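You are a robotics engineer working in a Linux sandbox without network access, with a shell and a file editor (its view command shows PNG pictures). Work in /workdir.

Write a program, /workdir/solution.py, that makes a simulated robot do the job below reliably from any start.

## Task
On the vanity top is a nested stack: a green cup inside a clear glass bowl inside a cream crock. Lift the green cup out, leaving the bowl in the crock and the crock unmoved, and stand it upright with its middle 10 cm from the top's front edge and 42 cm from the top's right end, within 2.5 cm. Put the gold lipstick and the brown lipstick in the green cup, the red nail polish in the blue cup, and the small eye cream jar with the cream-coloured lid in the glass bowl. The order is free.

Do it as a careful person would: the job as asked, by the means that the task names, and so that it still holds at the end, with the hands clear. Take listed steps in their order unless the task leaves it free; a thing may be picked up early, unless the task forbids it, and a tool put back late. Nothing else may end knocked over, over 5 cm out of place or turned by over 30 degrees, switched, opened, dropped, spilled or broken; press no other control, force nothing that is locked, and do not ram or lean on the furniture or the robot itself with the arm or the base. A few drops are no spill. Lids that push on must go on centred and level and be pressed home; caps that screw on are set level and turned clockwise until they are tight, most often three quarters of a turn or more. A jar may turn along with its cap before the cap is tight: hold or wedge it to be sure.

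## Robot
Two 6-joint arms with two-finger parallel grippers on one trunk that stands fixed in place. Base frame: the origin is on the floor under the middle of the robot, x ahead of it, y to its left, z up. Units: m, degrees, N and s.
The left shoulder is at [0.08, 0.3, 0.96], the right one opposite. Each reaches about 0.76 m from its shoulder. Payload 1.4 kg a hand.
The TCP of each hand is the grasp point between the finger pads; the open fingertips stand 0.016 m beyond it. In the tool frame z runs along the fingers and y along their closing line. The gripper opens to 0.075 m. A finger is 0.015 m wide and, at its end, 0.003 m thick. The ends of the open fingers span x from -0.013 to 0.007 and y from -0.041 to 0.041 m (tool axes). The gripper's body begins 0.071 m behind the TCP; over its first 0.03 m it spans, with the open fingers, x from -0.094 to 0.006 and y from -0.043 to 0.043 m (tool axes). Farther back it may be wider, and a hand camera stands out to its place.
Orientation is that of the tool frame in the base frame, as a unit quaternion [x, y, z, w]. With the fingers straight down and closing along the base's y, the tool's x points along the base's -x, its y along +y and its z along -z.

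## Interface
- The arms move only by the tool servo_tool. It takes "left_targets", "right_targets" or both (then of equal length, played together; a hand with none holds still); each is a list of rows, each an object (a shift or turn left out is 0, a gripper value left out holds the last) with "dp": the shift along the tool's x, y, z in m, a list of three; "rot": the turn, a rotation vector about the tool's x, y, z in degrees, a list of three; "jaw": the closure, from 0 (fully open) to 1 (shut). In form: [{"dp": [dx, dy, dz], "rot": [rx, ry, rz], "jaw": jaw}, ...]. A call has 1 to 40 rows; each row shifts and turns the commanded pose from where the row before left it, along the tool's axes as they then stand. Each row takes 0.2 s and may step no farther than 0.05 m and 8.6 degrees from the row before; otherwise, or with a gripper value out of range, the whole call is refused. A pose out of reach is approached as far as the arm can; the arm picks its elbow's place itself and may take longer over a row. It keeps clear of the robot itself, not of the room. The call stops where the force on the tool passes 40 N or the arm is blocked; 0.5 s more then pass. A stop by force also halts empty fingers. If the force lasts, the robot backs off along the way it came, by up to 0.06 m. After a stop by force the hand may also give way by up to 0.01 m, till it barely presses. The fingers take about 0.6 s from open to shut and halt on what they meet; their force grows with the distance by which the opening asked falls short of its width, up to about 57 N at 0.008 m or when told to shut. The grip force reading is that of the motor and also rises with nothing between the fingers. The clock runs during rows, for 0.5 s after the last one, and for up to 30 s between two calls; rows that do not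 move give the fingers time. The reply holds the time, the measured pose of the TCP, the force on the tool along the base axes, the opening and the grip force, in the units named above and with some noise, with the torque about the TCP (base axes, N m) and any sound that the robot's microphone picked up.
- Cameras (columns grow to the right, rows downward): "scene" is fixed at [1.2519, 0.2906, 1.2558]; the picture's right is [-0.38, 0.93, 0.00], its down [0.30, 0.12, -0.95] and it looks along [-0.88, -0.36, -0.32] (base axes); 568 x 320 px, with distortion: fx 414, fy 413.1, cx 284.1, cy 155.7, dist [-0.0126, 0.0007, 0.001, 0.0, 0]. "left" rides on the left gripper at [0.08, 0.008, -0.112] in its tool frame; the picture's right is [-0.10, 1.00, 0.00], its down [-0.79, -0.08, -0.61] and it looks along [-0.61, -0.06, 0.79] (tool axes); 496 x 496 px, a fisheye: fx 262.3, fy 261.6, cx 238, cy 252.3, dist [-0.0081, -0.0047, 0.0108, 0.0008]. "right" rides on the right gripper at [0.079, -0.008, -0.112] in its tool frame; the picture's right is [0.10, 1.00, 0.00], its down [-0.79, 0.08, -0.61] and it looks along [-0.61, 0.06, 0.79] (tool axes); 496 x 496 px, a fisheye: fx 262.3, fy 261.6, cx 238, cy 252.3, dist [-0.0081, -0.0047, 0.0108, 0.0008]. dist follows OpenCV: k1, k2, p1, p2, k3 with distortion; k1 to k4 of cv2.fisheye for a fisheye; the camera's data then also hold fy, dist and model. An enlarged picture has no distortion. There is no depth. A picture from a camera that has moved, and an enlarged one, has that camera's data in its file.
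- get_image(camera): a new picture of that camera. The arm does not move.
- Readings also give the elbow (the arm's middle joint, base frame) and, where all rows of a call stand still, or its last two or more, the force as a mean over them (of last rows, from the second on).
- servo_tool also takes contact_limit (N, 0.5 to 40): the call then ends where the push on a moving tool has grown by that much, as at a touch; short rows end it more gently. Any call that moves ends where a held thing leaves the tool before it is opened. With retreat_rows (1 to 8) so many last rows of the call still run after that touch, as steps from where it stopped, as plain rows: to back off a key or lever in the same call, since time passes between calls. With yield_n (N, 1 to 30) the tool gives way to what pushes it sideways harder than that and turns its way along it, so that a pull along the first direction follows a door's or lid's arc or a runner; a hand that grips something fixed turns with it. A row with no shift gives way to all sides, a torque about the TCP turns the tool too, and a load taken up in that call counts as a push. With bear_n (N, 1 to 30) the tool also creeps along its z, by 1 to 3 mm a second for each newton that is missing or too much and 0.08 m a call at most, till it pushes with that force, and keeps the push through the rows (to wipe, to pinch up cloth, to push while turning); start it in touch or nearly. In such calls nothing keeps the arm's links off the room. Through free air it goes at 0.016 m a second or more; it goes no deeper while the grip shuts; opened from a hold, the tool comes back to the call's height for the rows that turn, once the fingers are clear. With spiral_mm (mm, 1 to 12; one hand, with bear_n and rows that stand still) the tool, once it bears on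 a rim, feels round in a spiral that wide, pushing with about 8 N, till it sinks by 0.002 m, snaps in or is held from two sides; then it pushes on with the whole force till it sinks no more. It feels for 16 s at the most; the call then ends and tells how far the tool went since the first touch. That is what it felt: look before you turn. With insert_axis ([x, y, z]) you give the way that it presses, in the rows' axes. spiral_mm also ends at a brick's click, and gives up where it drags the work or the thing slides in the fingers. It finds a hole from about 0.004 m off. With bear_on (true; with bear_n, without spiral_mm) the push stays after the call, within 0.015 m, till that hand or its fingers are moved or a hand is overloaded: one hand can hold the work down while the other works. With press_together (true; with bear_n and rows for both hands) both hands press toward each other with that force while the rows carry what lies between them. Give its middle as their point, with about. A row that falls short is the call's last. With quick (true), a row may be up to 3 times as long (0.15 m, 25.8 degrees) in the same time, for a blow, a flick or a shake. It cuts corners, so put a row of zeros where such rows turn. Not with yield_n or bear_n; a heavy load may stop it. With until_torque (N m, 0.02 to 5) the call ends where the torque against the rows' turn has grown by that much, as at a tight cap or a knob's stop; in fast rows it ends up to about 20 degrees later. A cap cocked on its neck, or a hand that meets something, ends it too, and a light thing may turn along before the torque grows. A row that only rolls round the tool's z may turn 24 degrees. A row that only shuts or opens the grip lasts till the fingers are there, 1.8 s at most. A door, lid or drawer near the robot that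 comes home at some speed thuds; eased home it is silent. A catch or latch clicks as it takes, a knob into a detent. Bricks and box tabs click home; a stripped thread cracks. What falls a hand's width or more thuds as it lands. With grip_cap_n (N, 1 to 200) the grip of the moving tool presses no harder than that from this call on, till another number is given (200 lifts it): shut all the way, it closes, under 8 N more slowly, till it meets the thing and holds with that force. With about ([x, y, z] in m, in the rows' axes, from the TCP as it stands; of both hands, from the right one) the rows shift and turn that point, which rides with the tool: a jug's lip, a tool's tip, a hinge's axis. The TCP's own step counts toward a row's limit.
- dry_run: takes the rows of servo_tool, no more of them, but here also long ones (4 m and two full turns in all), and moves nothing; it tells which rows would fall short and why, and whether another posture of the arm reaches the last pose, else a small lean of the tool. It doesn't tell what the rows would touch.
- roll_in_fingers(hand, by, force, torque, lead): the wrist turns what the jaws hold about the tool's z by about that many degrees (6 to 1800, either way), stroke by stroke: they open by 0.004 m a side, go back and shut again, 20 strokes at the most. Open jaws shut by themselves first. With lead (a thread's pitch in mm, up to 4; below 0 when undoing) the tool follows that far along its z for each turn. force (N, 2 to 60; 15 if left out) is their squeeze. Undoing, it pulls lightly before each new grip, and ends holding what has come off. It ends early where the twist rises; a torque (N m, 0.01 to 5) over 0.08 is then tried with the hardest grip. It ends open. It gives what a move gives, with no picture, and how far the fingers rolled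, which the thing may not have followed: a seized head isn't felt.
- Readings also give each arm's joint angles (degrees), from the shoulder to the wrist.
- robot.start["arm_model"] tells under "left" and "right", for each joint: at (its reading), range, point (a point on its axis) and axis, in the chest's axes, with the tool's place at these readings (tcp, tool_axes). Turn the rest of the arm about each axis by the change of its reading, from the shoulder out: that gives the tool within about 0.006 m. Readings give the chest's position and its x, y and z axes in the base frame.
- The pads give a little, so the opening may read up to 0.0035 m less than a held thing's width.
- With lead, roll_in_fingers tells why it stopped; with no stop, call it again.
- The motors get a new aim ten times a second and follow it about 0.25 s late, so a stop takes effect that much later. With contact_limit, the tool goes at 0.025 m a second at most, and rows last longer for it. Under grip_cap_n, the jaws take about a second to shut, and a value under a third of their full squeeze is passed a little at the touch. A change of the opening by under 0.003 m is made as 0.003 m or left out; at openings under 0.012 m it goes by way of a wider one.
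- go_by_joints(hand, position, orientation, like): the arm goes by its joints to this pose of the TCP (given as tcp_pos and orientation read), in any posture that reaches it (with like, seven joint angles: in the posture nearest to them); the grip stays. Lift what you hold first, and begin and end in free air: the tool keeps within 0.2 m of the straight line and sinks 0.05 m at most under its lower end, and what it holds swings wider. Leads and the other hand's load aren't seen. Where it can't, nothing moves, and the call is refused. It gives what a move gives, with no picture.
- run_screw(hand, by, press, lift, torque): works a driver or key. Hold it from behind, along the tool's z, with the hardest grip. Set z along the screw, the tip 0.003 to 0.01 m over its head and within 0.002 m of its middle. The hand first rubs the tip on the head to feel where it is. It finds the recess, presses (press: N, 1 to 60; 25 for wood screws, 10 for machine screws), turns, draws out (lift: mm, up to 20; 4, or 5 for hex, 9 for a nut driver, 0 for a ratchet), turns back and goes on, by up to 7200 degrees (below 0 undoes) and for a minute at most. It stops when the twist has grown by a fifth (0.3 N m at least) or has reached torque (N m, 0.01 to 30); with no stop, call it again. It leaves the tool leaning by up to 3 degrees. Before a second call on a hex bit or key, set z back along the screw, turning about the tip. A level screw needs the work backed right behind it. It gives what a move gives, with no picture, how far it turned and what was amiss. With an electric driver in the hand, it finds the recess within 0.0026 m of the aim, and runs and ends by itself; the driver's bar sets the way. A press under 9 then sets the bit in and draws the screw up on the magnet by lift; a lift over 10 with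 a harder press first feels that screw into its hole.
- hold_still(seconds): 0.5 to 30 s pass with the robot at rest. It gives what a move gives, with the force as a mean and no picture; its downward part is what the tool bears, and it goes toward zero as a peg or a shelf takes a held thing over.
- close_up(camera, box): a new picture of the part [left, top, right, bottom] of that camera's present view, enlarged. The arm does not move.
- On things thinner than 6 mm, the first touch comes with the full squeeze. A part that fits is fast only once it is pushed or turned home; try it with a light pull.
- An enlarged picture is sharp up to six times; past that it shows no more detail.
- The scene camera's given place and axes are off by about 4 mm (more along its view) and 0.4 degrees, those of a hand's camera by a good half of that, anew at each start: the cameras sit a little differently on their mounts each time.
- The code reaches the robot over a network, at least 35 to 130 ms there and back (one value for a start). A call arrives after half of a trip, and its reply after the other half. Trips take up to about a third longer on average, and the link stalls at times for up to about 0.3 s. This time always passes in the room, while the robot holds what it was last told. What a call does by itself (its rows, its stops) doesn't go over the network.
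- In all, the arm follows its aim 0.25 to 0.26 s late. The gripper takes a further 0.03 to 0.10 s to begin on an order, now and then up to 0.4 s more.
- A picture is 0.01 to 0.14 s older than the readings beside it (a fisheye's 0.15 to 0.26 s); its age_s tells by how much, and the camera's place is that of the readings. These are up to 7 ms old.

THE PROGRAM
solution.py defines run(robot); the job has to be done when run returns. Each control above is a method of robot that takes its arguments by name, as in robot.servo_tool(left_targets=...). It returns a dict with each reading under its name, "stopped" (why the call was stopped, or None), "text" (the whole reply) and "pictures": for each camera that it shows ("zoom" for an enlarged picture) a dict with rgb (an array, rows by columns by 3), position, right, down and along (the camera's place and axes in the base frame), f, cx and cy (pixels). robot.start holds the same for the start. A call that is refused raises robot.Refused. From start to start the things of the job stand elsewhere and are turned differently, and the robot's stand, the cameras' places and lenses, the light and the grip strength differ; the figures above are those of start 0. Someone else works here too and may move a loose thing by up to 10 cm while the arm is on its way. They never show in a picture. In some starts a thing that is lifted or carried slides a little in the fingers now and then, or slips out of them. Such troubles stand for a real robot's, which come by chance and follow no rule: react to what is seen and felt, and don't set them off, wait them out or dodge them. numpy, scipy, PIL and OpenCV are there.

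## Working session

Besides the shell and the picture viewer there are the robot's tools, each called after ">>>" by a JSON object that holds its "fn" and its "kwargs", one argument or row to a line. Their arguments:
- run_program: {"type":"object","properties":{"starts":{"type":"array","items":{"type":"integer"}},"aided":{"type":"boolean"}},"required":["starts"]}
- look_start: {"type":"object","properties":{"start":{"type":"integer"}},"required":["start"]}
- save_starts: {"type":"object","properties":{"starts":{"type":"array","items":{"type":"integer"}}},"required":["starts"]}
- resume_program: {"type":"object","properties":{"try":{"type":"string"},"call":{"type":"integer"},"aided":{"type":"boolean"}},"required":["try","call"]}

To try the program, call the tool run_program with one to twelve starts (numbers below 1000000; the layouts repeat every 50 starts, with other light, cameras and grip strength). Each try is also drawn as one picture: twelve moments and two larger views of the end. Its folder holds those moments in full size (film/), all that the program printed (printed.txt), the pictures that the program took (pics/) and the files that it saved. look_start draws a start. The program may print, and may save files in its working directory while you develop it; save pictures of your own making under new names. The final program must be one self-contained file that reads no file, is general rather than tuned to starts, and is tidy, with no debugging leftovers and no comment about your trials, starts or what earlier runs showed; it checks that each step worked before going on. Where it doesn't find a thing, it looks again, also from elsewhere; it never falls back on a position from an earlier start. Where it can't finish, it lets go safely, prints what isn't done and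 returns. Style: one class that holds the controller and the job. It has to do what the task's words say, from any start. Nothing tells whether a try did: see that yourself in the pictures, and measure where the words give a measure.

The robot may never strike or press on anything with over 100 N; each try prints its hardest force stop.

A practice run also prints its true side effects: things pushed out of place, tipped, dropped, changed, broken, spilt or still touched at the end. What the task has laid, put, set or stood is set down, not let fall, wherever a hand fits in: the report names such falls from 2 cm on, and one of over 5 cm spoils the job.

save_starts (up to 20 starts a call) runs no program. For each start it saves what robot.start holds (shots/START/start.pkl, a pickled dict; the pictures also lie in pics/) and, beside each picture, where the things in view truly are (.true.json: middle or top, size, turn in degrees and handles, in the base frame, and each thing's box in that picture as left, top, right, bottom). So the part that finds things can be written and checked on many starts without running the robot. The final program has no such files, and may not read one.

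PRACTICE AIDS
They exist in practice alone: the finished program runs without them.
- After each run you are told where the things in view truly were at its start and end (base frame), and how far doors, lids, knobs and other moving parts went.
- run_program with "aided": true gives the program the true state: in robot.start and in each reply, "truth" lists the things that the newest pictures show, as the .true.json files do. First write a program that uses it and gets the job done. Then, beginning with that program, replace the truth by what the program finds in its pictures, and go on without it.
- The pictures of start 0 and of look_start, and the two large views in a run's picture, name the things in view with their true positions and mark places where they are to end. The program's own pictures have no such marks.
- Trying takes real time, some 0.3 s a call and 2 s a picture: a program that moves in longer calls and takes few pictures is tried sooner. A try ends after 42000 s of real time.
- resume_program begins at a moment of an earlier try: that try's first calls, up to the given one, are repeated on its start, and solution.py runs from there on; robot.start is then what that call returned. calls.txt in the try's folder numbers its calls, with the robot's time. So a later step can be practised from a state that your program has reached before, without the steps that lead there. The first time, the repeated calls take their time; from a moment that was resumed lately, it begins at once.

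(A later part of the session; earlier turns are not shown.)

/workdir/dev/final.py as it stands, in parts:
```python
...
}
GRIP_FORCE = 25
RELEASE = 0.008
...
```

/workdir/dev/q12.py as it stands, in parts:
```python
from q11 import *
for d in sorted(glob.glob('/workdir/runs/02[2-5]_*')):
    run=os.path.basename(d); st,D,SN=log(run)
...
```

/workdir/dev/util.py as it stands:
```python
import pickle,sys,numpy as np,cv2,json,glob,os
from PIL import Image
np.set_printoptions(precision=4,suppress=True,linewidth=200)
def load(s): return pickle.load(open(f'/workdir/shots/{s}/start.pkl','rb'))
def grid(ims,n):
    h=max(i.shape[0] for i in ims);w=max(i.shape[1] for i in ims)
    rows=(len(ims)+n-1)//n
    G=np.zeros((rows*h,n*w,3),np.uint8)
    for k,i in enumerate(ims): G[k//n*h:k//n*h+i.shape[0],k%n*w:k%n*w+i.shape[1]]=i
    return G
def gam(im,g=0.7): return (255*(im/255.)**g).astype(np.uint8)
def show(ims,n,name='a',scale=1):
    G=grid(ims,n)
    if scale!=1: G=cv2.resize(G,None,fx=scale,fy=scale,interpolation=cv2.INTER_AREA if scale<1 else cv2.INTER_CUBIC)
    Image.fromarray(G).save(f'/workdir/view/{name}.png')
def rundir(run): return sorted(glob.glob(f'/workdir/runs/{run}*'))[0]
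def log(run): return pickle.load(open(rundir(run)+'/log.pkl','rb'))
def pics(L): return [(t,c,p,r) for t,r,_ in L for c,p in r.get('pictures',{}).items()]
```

```bash
cd /workdir/dev; cat mot.py; cat x1.py; cat q4.py; cat build.sh
```

```text
JOINTS = [0, 1, 3, 4, 5, 6]
ELBOW = 2
FRICTION = np.radians([0.17, 0.1, 0.47, 0.42, 0.3, 0.28])
FRICTION_BY_LEVER = np.radians([0.0, 1.1, 0.0, 0.0, 0.0, 0.0])
STIFFNESS = np.array([80.0, 80.0, 80.0, 20.0, 10.0, 10.0])
# the share by which each joint truly turns farther than it reads, as the arm stretches out and droops
FLEX = np.array([0.0, 0.026, 0.016, 0.0, -0.012, 0.0])
STOP_MARGIN = np.radians([3, 3, 13, 3, 3, 3])
WIDE = 0.075
WORK_AREA = np.array([(0.28, -0.36, TOP_Z), (0.88, 0.36, TOP_Z)])
CLUTTER = Record(inward=0.38, z=1.15, x=0.72, low=0.1)


def frame(pos=(0.0, 0.0, 0.0), rot=np.eye(3)):
    pos, rot = np.asarray(pos, float), np.asarray(rot, float)
    pose = np.zeros(np.broadcast_shapes(pos.shape[:-1], rot.shape[:-2]) + (4, 4))
    pose[..., :3, :3], pose[..., :3, 3], pose[..., 3, 3] = rot, pos, 1.0
    return pose


def spun(axis, degrees):
    turns = Rotation.from_rotvec(np.outer(np.radians(degrees), np.eye(3)[axis]))
    return frame(rot=turns.as_matrix().reshape(np.shape(degrees) + (3, 3)))


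def carried(pose, points):
    return points @ np.swapaxes(pose[..., :3, :3], -1, -2) + pose[..., None, :3, 3]


def pose_of(body):
    return frame(body.pos, body.rot)


def set_pose(body, pose):
    body.pos, body.rot = pose[:3, 3].copy(), pose[:3, :3].copy()
    return body


def difference(goal, pose):
    """The shift and the turn, in the base frame, that lead from `pose` to `goal`."""
    relative = goal[..., :3, :3] @ np.swapaxes(pose[..., :3, :3], -1, -2)
    return np.concatenate([goal[..., :3, 3] - pose[..., :3, 3], rotvec_of(relative)], axis=-1)


def choices(*values):
    return [column.ravel() for column in np.meshgrid(*values, indexing="ij")]


def make_arm(start, name):
    model, chest = start["arm_model"][name], frame(start["chest position"], np.transpose(start["chest axes"]))
    points = carried(chest, np.array(model["point"])[JOINTS])
    axes = unit(np.array(model["axis"])[JOINTS] @ chest[:3, :3].T)
    twists = np.zeros((6, 4, 4))
    twists[:, :3, :3], twists[:, :3, 3] = np.cross(np.eye(3), axes[:, None]), np.cross(points, axes)
    tool = chest @ frame(model["tcp"], Rotation.from_matrix(np.transpose(model["tool_axes"])).as_matrix())
    low, high = np.radians(model["range"])[JOINTS].T
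    lens_view = make_view(start["pictures"][name])
    lens = np.linalg.inv(tool) @ pose_of(lens_view.camera)
    set_pose(lens_view.camera, frame())
    mask_solids(lens_view, [carried(np.linalg.inv(lens), solid) for solid in hand_solids(WIDE)], 3)
    return Record(name=name, points=points, axes=axes, twists=twists, tool=tool, at=np.radians(model["at"])[JOINTS],
                  low=low + STOP_MARGIN, high=high - STOP_MARGIN, lens=lens, errors=np.zeros(15), held=None,
                  load=0.0, load_doubt=0.0, calibrated=False, lens_view=lens_view)


def chain(arm, angles, true=True):
    """The tool's pose, its Jacobian and the joints' places at these readings: as they truly are, or as read."""
    play, offsets, mounting = np.split(arm.errors * true, [6, 12])
    turned = ((angles - arm.at) * (1 + FLEX * true) + play + offsets)[..., None, None]
    links = np.eye(4) + np.sin(turned) * arm.twists + (1 - np.cos(turned)) * (arm.twists @ arm.twists)
    links[..., 0, :3, 3] += mounting
    for k in range(1, 6):
        links[..., k, :, :] = links[..., k - 1, :, :] @ links[..., k, :, :]
    tool = links[..., 5, :, :] @ arm.tool
    joints = (links[..., :3, :3] @ arm.points[..., None])[..., 0] + links[..., :3, 3]
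    axes = (links[..., :3, :3] @ arm.axes[..., None])[..., 0]
    jacobian = np.concatenate([np.cross(axes, tool[..., None, :3, 3] - joints), axes], axis=-1)
    return tool, np.swapaxes(jacobian, -1, -2), joints


def tool_of(arm):
    return chain(arm, arm.angles)[0]


def sag(arm, angles):
    """How far each joint has to lead for each newton that the hand carries."""
    return chain(arm, angles)[1][..., 2, :] / STIFFNESS


def friction(arm, angles):
    """How far each joint has to lead before it moves."""
    return FRICTION + FRICTION_BY_LEVER * np.abs(chain(arm, angles)[1][..., 2, :])


def stretch(arm):
    """How far each joint turns for each metre that the arm stretches out."""
    _, jacobian, joints = chain(arm, arm.angles)
    return np.linalg.solve(jacobian.T @ jacobian + 2e-5 * np.eye(6), jacobian[:3].T @ unit(joints[3] - joints[1]))


def parked(arm):
    side = np.sign(arm.points[0, 1])
    return solve(arm, (frame([0.34, 0.39 * side, 1.07]) @ spun(2, 10.0 * side) @ spun(1, 148.0))[None])[0][0]


def solve(arm, poses):
    """Joint readings that truly bring the tool to each pose, and which of the poses they reach."""
    angles = np.tile(np.radians([0.0, 50.0, 70.0, 20.0, 90.0, 0.0]), (len(poses), 1))
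    heading = poses[:, :2, 3] - arm.points[0, :2]
    angles[:, 0] = np.arctan2(heading[:, 1], heading[:, 0]) * arm.axes[0, 2]
    scale, open_ = np.array([1, 1, 1, 0.2, 0.2, 0.2]), np.arange(len(poses))
    for _ in range(14):
        if len(open_):
            tool, jacobian, _ = chain(arm, angles[open_])
            error, jacobian = difference(poses[open_], tool) * scale, jacobian * scale[:, None]
            normal = np.swapaxes(jacobian, 1, 2)
            step = np.linalg.solve(normal @ jacobian + 1e-5 * np.eye(6), normal @ error[..., None])[..., 0]
            step /= np.maximum(np.abs(step).max(axis=1, keepdims=True) / 0.5, 1.0)
            angles[open_] = np.clip(angles[open_] + step, arm.low, arm.high)
            open_ = open_[np.linalg.norm(error, axis=1) > 3e-4]
    return angles, ~np.isin(np.arange(len(poses)), open_)


def reach(arm, pose):
    """Joint readings for a pose, with the fingers leaning as little as it takes to get there."""
    angles, reached = solve(arm, pose @ spun(1, [0, -1, -2, 2, -3, -4, 4, -6, -8]))
    if not reached.any():
        raise RuntimeError(f"the {arm.name} arm can't reach far enough")
    return angles[reached.argmax()]


def hand_spheres(arm, opening):
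    """Spheres (x, y, z, radius) in the tool frame that cover the fingers, the gripper and its camera."""
    depths = FINGER[-1, 0] + (FINGER[0, 0] - FINGER[-1, 0]) * np.linspace(0, 1, 19) ** 1.4
    fingers = [finger_section(depths, side, opening) for side in (-1, 1)]
    groups = [(np.reshape(fingers, (-1, 3)), 0.0),
              (box(np.linspace(-0.082, -0.006, 4), np.linspace(-0.036, 0.036, 5), [-0.074]), 0.013),
              (box([-0.044], [0.0], [-0.11, -0.14, -0.17, -0.2]), 0.034),
              (box(np.linspace(0.0, 0.07, 6), [arm.lens[1, 3] / 2], [-0.116]), 0.008),
              (carried(arm.lens, box([0.0], [0.0], [-0.012])), 0.019)]
    return np.vstack([np.c_[points, np.full(len(points), radius)] for points, radius in groups])


def profile(thing):
    return np.concatenate([part.h for part in thing.parts]), np.concatenate([part.r for part in thing.parts])


def skin(thing):
    """Points on a thing's side, in its own frame."""
    h, angle = choices(np.linspace(0, thing.height, 8), np.radians(np.arange(0, 360, 36)))
    r = np.interp(h, *profile(thing))
    return np.c_[r * np.cos(angle), r * np.sin(angle), h]


def distance(points, thing, solid=False):
    local = (points - thing.pos) @ thing.rot
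    side = np.hypot(local[..., 0], local[..., 1]) - np.interp(local[..., 2], *profile(thing))
    if thing.name in VESSELS and not solid:
        side = np.abs(side + VESSELS[thing.name].wall / 2) - VESSELS[thing.name].wall / 2
    end = np.maximum(-local[..., 2], local[..., 2] - thing.height)
    return np.hypot(np.maximum(side, 0), np.maximum(end, 0)) + np.minimum(np.maximum(side, end), 0)


def clearances(arm, angles, room):
    """How far the arm, and what it holds, stay from the room's things, the top and the clutter at its back."""
    tool, _, joints = chain(arm, angles)
    spheres = hand_spheres(arm, room.opening)
    forearm = joints[..., 3:4, :] + np.linspace(0, 1, 6)[:, None] * (joints[..., 2:3, :] - joints[..., 3:4, :])
    points = np.concatenate([carried(tool, spheres[:, :3]), forearm, carried(tool, room.load)], axis=-2)
    radii = np.r_[spheres[:, 3], [0.04] * 6]
    loaded = np.arange(points.shape[-2]) >= len(radii)
    tips = np.r_[spheres[:, 2] > -0.01, np.zeros(6 + len(room.load))]
    free = points[..., 2] - room.floor + room.landing * loaded + room.grazing * tips
    if room.top:
        inward = (points - room.top.pos) @ room.top.rot[:, 0]
        free = np.minimum(free, np.maximum(CLUTTER.inward - inward, points[..., 2] - CLUTTER.z))
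    else:
        free = np.minimum(free - CLUTTER.low, np.maximum(CLUTTER.x - points[..., 0], points[..., 2] - CLUTTER.z))
    for thing in room.things:
        free = np.minimum(free, distance(points, thing) + loaded * bool(thing.within))
    return (free[..., :len(radii)] - radii).min(axis=-1), free[..., len(radii):].min(axis=-1, initial=1.0)


def strokes(poses, shifts, leans):
    """Short straight paths from each pose, along which the fingers lean forward by `leans` degrees."""
    share = np.linspace(0, 1, 5)
    return frame(shifts[..., None, :] * share[:, None]) @ poses[:, None] @ spun(1, -np.outer(leans, share))


def rate(arm, paths, room, base):
    """The cost of each path: `base`, plus what its worst moments cost in nearness to joint stops and in tightness."""
    strain, tightness = np.zeros((2, len(paths)))
    for k, stage in enumerate([0, -1] + list(range(1, paths.shape[1] - 1))):
        cost = base + strain + tightness
        live = np.argsort(cost)[:150 if k > 1 else 1500]
        live = live[np.isfinite(cost[live])]
        angles, reached = solve(arm, paths[live, stage])
        live, angles = live[reached], angles[reached]
        strain[np.setdiff1d(np.arange(len(paths)), live)] = np.inf
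        slack = np.minimum(angles - arm.low, arm.high - angles)
        slack[:, ELBOW] = 0.6 * (1 - np.cos(slack[:, ELBOW])) - 0.01
        strain[live] = np.maximum(strain[live], ((0.1 / (slack + 0.04)) ** 2).sum(axis=1))
        hand, load = clearances(arm, angles, room)
        tight = (0.012 / np.maximum(hand, 1e-4)) ** 2 + (0.012 / np.maximum(load + 0.005, 1e-4)) ** 2
        tightness[live] = np.maximum(tightness[live], np.where((hand > 0.002) & (load > -0.002), tight, np.inf))
    return base + strain + tightness


def route(arm, goal, room):
    """Joint waypoints to `goal` by the two detours that keep farthest from everything, or None."""
    ends = []
    rise, back, lean = choices([0.0, 0.03, 0.07, 0.12], [0.0, 0.05, 0.12], [0.0, 14.0])
    for angles in (arm.angles, goal):
        tool = chain(arm, angles)[0]
        outward = unit((tool[:3, 3] - arm.points[0]) * [1, 1, 0])
        vias, reached = solve(arm, frame(rise[:, None] * UP - back[:, None] * outward) @ tool @ spun(1, -lean))
        ends.append(np.vstack([angles, vias[1:][reached[1:]]]))

    def effort(start, end, count):
        share = np.linspace(0, 1, count + 1)[1:, None]
        gap = np.minimum(*clearances(arm, start[..., None, :] + share * (end - start)[..., None, :], room))
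        length = np.linalg.norm((end - start) * [0.6, 0.5, 0.4, 0.2, 0.2, 0.1], axis=-1)
        return length * (1 + ((0.04 / np.maximum(gap, 0.002)) ** 2 + 1e6 * (gap < -0.002)).mean(axis=-1))

    first, second = ends
    cost = effort(first[0], first, 5)[:, None] + effort(first[:, None], second, 14) + effort(second, second[0], 5)
    i, j = np.unravel_index(cost.argmin(), cost.shape)
    return [first[i], second[j], goal] if cost[i, j] < 500 else None


def viewpoint(arm, room, focus, targets, earlier):
    """Joint readings from which the hand's camera looks steeply down on `focus`, with most of `targets` in sight."""
    heading = focus - arm.points[0]
    middle = np.radians([0, 35, 85, 0, 90, 0]) + np.arctan2(heading[1], heading[0]) * arm.axes[0, 2] * np.eye(6)[0]
    draws = np.random.default_rng(len(earlier)).uniform(-1, 1, (30000, 6))
    angles = middle + np.radians([30, 45, 55, 80, 45, 108]) * draws
    cameras = chain(arm, angles)[0] @ arm.lens
    eyes = cameras[:, :3, 3]
    around = focus + box((-0.03, 0.03), (-0.03, 0.03), (0.02, 0.09))
    local = (np.vstack([around, targets]) - eyes[:, None]) @ cameras[:, :3, :3]
    clear = cv2.erode(arm.lens_view.clear, np.ones((31, 31)), borderValue=0)
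    shown = sample(clear, project(arm.lens_view, local)) * (local[..., 2] > 0)
    sight = eyes - around.mean(axis=0)
    score = 5 * shown[:, :8].mean(axis=1) + 2.5 * shown[:, 8:].mean(axis=1) + unit(local[:, :8].mean(axis=1))[:, 2]
    score -= 3 * np.arccos(unit(sight)[:, 2]) + 5 * np.abs(np.linalg.norm(sight, axis=1) - 0.24)
    score -= 0.08 * np.linalg.norm(angles - arm.angles, axis=1)
    for view in earlier:
        score -= 1.5 * ramp(np.linalg.norm(eyes - view.camera.pos, axis=1), 0.15, 0.0)
    best = angles[np.argsort(-score)[:600]]
    return best[np.minimum(clearances(arm, best, changed(room, floor=TOP_Z + 0.09))[0], 0.05).argmax()]
def run(robot):
    j=Dbg(Spy(robot)); j.known=[(x['name'],x.get('centre')) for x in robot.start.get('truth',[])]
    try:
        j.run(); j.state(); say('DONE',{n:bool(j.done(n)) for n in CHORES})
    except Exception: say(traceback.format_exc())
    pickle.dump((robot.start,_DATA,_SN),open('log.pkl','wb'))
from util import *
from lib import *
import re
def replay(run,k):
    st,D,SN=log(run); S=[s for s in SN if s[0]==k][0]
    class R:
        start=st; Refused=KeyError
        def get_image(s,**kw): return D[S[2]][2]
        close_up=get_image
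    j=VanityJob(R()); restore(j,S[3]); return j,j.arms[S[1]=='right']
if __name__=='__main__':
  for run,k in (('023_start101',11),('022_start60',11),('022_start73',11)):
    for play,astray in ((0,0),(0,0.05),(0.01,0),(0.01,0.05),(0.02,0),(0.02,0.05),(0.02,0.1)):
        j,arm=replay(run,k); v=j.hand_view(arm); b=tool_of(arm); n=j.things['green cup']
        if play: j.expect(arm,v,play)
        ok=j.register(v,astray,n); d=difference(tool_of(arm),b)
        print(run,play,astray,ok,' '.join(f'{n[:5]}:{a:.1f}/{b:.2f}' for n,(a,b) in v.found.items() if a>0.1),mm(d[:3]),np.degrees(d[3:]).round(1),mm(n.pos[:2]))
#!/bin/bash
cd /workdir/dev
( cat vis.py; echo; echo; cat mot.py; echo; echo; cat job.py ) > core.py
if [ -n "$1" ]; then cat core.py dbg.py x0.py $1 > ../solution.py; else cp core.py ../solution.py; fi
cat core.py dbg.py | sed "s#open('log.txt', 'w')#open('/dev/stdout','a')#" > lib.py
```

```bash
cd /workdir/runs; for s in 144 145 148; do echo == $s; ls 029_start$s/pics | grep png | head -30 | tr '\n' ' '; echo; sed -n 8,50p 029_start$s/calls.txt | tr '\n' ';'; echo; done
```

```text
== 144
000_left.png 000_right.png 000_scene.png 006_scene.png 007_zoom.png 011_right.png 017_left.png 023_right.png 025_right.png 033_right.png 041_right.png 044_zoom.png 049_right.png 051_right.png 060_right.png 066_left.png 068_left.png 074_left.png 077_left.png 079_left.png 092_left.png 097_left.png 099_left.png 107_left.png 109_left.png 112_left.png 121_left.png 126_right.png 128_right.png 134_right.png 
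8 16.8 s servo_tool;9 16.9 s get_image;10 25.1 s servo_tool;11 31.2 s servo_tool;12 32.4 s servo_tool;13 32.5 s get_image;14 44.7 s servo_tool;15 47.1 s servo_tool;16 51.5 s servo_tool;17 51.6 s get_image;18 53.9 s servo_tool;19 54.0 s get_image;20 55.4 s servo_tool;21 57.6 s servo_tool;22 60.8 s servo_tool;23 62.2 s servo_tool;24 63.8 s servo_tool;25 63.8 s get_image;26 66.9 s servo_tool;27 68.7 s servo_tool;28 69.5 s go_by_joints;29 74.9 s servo_tool;30 76.5 s servo_tool;31 76.6 s get_image;32 81.9 s servo_tool;33 81.9 s close_up;34 90.3 s servo_tool;35 96.0 s servo_tool;36 96.0 s get_image;37 98.1 s servo_tool;38 98.2 s get_image;39 100.8 s servo_tool;40 102.6 s servo_tool;41 106.8 s servo_tool;42 107.5 s go_by_joints;43 113.9 s servo_tool;44 115.5 s servo_tool;45 115.5 s get_image;46 124.0 s servo_tool;47 125.1 s servo_tool;48 133.5 s servo_tool;49 133.5 s get_image;50 135.6 s servo_tool;
== 145
000_left.png 000_right.png 000_scene.png 006_scene.png 007_zoom.png 011_right.png 017_left.png 023_right.png 025_right.png 031_right.png 039_right.png 042_zoom.png 045_right.png 047_right.png 052_left.png 056_right.png 060_left.png 065_left.png 067_left.png 083_left.png 085_zoom.png 089_left.png 091_left.png 098_left.png 101_left.png 104_left.png 115_left.png 119_left.png 121_left.png 129_left.png 
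8 16.8 s servo_tool;9 16.9 s get_image;10 31.5 s servo_tool;11 39.5 s servo_tool;12 40.7 s servo_tool;13 40.7 s get_image;14 55.2 s servo_tool;15 57.5 s servo_tool;16 62.0 s servo_tool;17 62.0 s get_image;18 64.1 s servo_tool;19 64.1 s get_image;20 66.5 s servo_tool;21 70.0 s servo_tool;22 71.4 s servo_tool;23 72.9 s servo_tool;24 73.0 s get_image;25 75.7 s servo_tool;26 77.5 s servo_tool;27 78.2 s go_by_joints;28 83.8 s servo_tool;29 85.8 s servo_tool;30 85.8 s get_image;31 92.7 s servo_tool;32 92.7 s close_up;33 100.2 s servo_tool;34 100.3 s get_image;35 103.5 s servo_tool;36 103.5 s get_image;37 112.0 s servo_tool;38 119.8 s servo_tool;39 119.8 s get_image;40 127.9 s servo_tool;41 133.6 s servo_tool;42 133.7 s get_image;43 139.8 s servo_tool;44 147.1 s servo_tool;45 147.2 s get_image;46 150.7 s servo_tool;47 156.5 s servo_tool;48 156.5 s get_image;49 159.2 s servo_tool;50 159.2 s get_image;
== 148
000_left.png 000_right.png 000_scene.png 006_scene.png 007_zoom.png 011_right.png 017_left.png 023_right.png 025_right.png 032_right.png 040_right.png 043_zoom.png 046_right.png 048_right.png 055_left.png 061_right.png 065_left.png 069_left.png 071_left.png 084_left.png 087_left.png 090_left.png 099_left.png 103_left.png 105_left.png 114_left.png 117_left.png 120_left.png 129_left.png 133_left.png 
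8 17.9 s servo_tool;9 18.1 s get_image;10 27.2 s servo_tool;11 34.8 s servo_tool;12 36.1 s servo_tool;13 36.4 s get_image;14 51.4 s servo_tool;15 53.9 s servo_tool;16 58.9 s servo_tool;17 59.0 s get_image;18 61.5 s servo_tool;19 61.7 s get_image;20 64.5 s servo_tool;21 68.2 s servo_tool;22 69.7 s servo_tool;23 71.3 s servo_tool;24 71.5 s get_image;25 75.5 s servo_tool;26 77.4 s servo_tool;27 78.3 s go_by_joints;28 85.0 s servo_tool;29 86.7 s servo_tool;30 86.8 s get_image;31 92.8 s servo_tool;32 92.9 s close_up;33 101.4 s servo_tool;34 101.6 s get_image;35 105.7 s servo_tool;36 105.9 s get_image;37 112.5 s servo_tool;38 121.5 s servo_tool;39 122.4 s servo_tool;40 123.7 s servo_tool;41 123.8 s get_image;42 133.3 s servo_tool;43 134.2 s servo_tool;44 142.4 s servo_tool;45 142.5 s get_image;46 151.2 s servo_tool;47 158.2 s servo_tool;48 158.4 s get_image;49 162.5 s servo_tool;50 167.9 s servo_tool;
```

```bash
cd /workdir; cat > dev/m9.py <<'E'
import sys,cv2,numpy as np
fs=sys.argv[2:]; cols=int(sys.argv[1])
ims=[]
for f in fs:
    im=cv2.imread('/workdir/runs/'+f); 
    s=496/max(im.shape[:2]); im=cv2.resize(im,None,fx=s,fy=s); c=np.zeros((496,496,3),np.uint8); c[:im.shape[0],:im.shape[1]]=im
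    cv2.putText(c,f.replace('/pics',''),(5,15),0,0.5,(0,255,255),1); ims.append(c)
while len(ims)%cols: ims.append(ims[0]*0)
cv2.imwrite('/workdir/view/a.png',np.vstack([np.hstack(ims[i:i+cols]) for i in range(0,len(ims),cols)]))
E
python dev/m9.py 3 029_start144/pics/{033_right,041_right,060_right}.png 029_start145/pics/{031_right,039_right,056_right}.png 029_start148/pics/{032_right,040_right,046_right}.png
```

```text
(no output)
```

View /workdir/view/a.png

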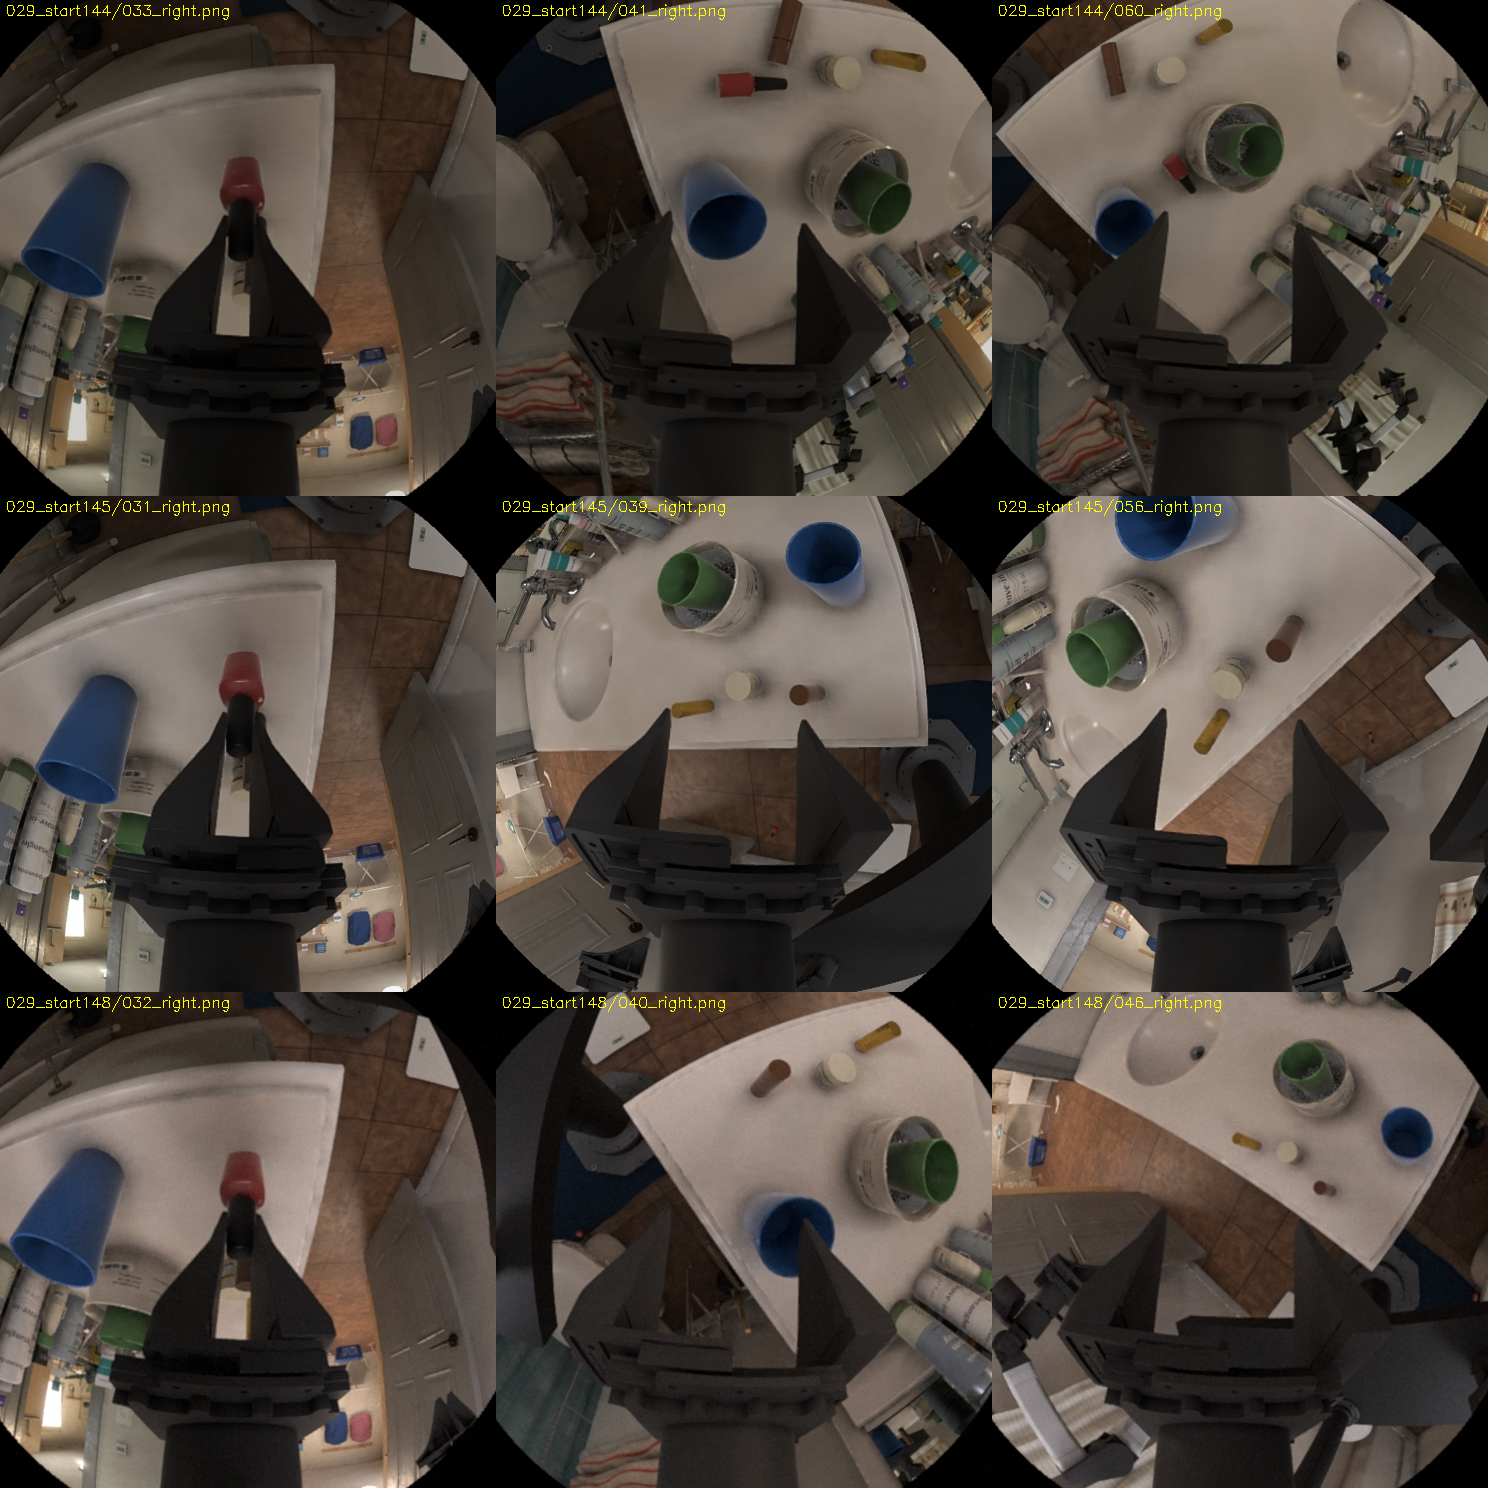

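```bash
cd /workdir/dev; cp job.py job_v029.py; cp mot.py mot_v029.py; cp vis.py vis_v029.py; cp final.py final_v029.py; sed -i 's/^GRIP_FORCE = 25/GRIP_FORCE = 50/' job.py; ./build.sh x1.py; grep -n "^GRIP_FORCE" ../solution.py; grep -l "left the" ../runs/02[2-6]_*/printed.txt; cat sm.py
```

```text
851:GRIP_FORCE = 50
../runs/022_start60/printed.txt
../runs/022_start68/printed.txt
../runs/022_start73/printed.txt
../runs/023_start101/printed.txt
../runs/023_start60/printed.txt
../runs/023_start73/printed.txt
../runs/024_start105/printed.txt
../runs/024_start106/printed.txt
../runs/024_start107/printed.txt
../runs/024_start110/printed.txt
../runs/024_start113/printed.txt
../runs/024_start123/printed.txt
../runs/025_start118/printed.txt
../runs/026_start131/printed.txt
../runs/026_start133/printed.txt
../runs/026_start137/printed.txt
# summary of runs
from util import *
from g1 import truth_at
import re
for d in sorted(glob.glob(f'/workdir/runs/{sys.argv[1]}*')):
    st,D,SN=pickle.load(open(d+'/log.pkl','rb')); L=open(d+'/log.txt').read()
    print('==',os.path.basename(d),len(D),'calls')
    if st.get('truth'):
        T0=truth_at(st,D,0); T=truth_at(st,D,len(D)); goal=np.array(T0['right vanity top']['top'][:2])+[0.0212,0.1768]
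        tr=[];last=None
        for i,(k,kw,r) in enumerate(D):
            for t in r.get('truth') or []:
                if t['name']=='tumbler' and t['foot_top_z'][0]<0.868:
                    e=tuple(np.round((np.array(t['centre'][:2])-goal)*1000).astype(int).tolist())
                    if e!=last: tr.append(f"{i+1}:{e[0]},{e[1]}"+(f"/{t['tilt']}" if t['tilt'] else '')); last=e
        print(' cup-goal',' '.join(tr))
        print(' ',{k[:9]+k[-2:]:(np.round(1000*(np.array(T[k]['centre'])-T0[k]['centre'])[:2]).astype(int).tolist()) for k in ('salt crock','rinse cup')},'tilts',{k[:4]+k[-1]:(T[k]['tilt'],T[k]['foot_top_z'][0]) for k in T if k in('eye cream jar','nail polish bottle') or k.startswith('lipstick#')})
        m=re.findall(r"MAP .*'green': \[(.*?)\].* goal \[(.*?)\]",L)
        print('  believed cup-goal',[np.round(np.array(eval(a))-eval(b)).tolist() for a,b in m[2:]],'goal err',np.round(np.array(eval(m[-1][1]))-goal*1000))
    for l in L.split('\n'):
        if re.search('EVENT|MISHAP|DOUBT|FAIL|!!|Trace|Error|PLAN none|False',l) or (l.startswith('account') and "missing []" not in l and "['jar']" not in l): print('   ',l[:170])
    print('  plans',' | '.join(re.sub(r'\s+',' ',l[5:]).replace('. ',' ').rsplit(']',1)[0] for l in L.split('\n') if l.startswith('PLAN')) if len(sys.argv)>2 else '')
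```

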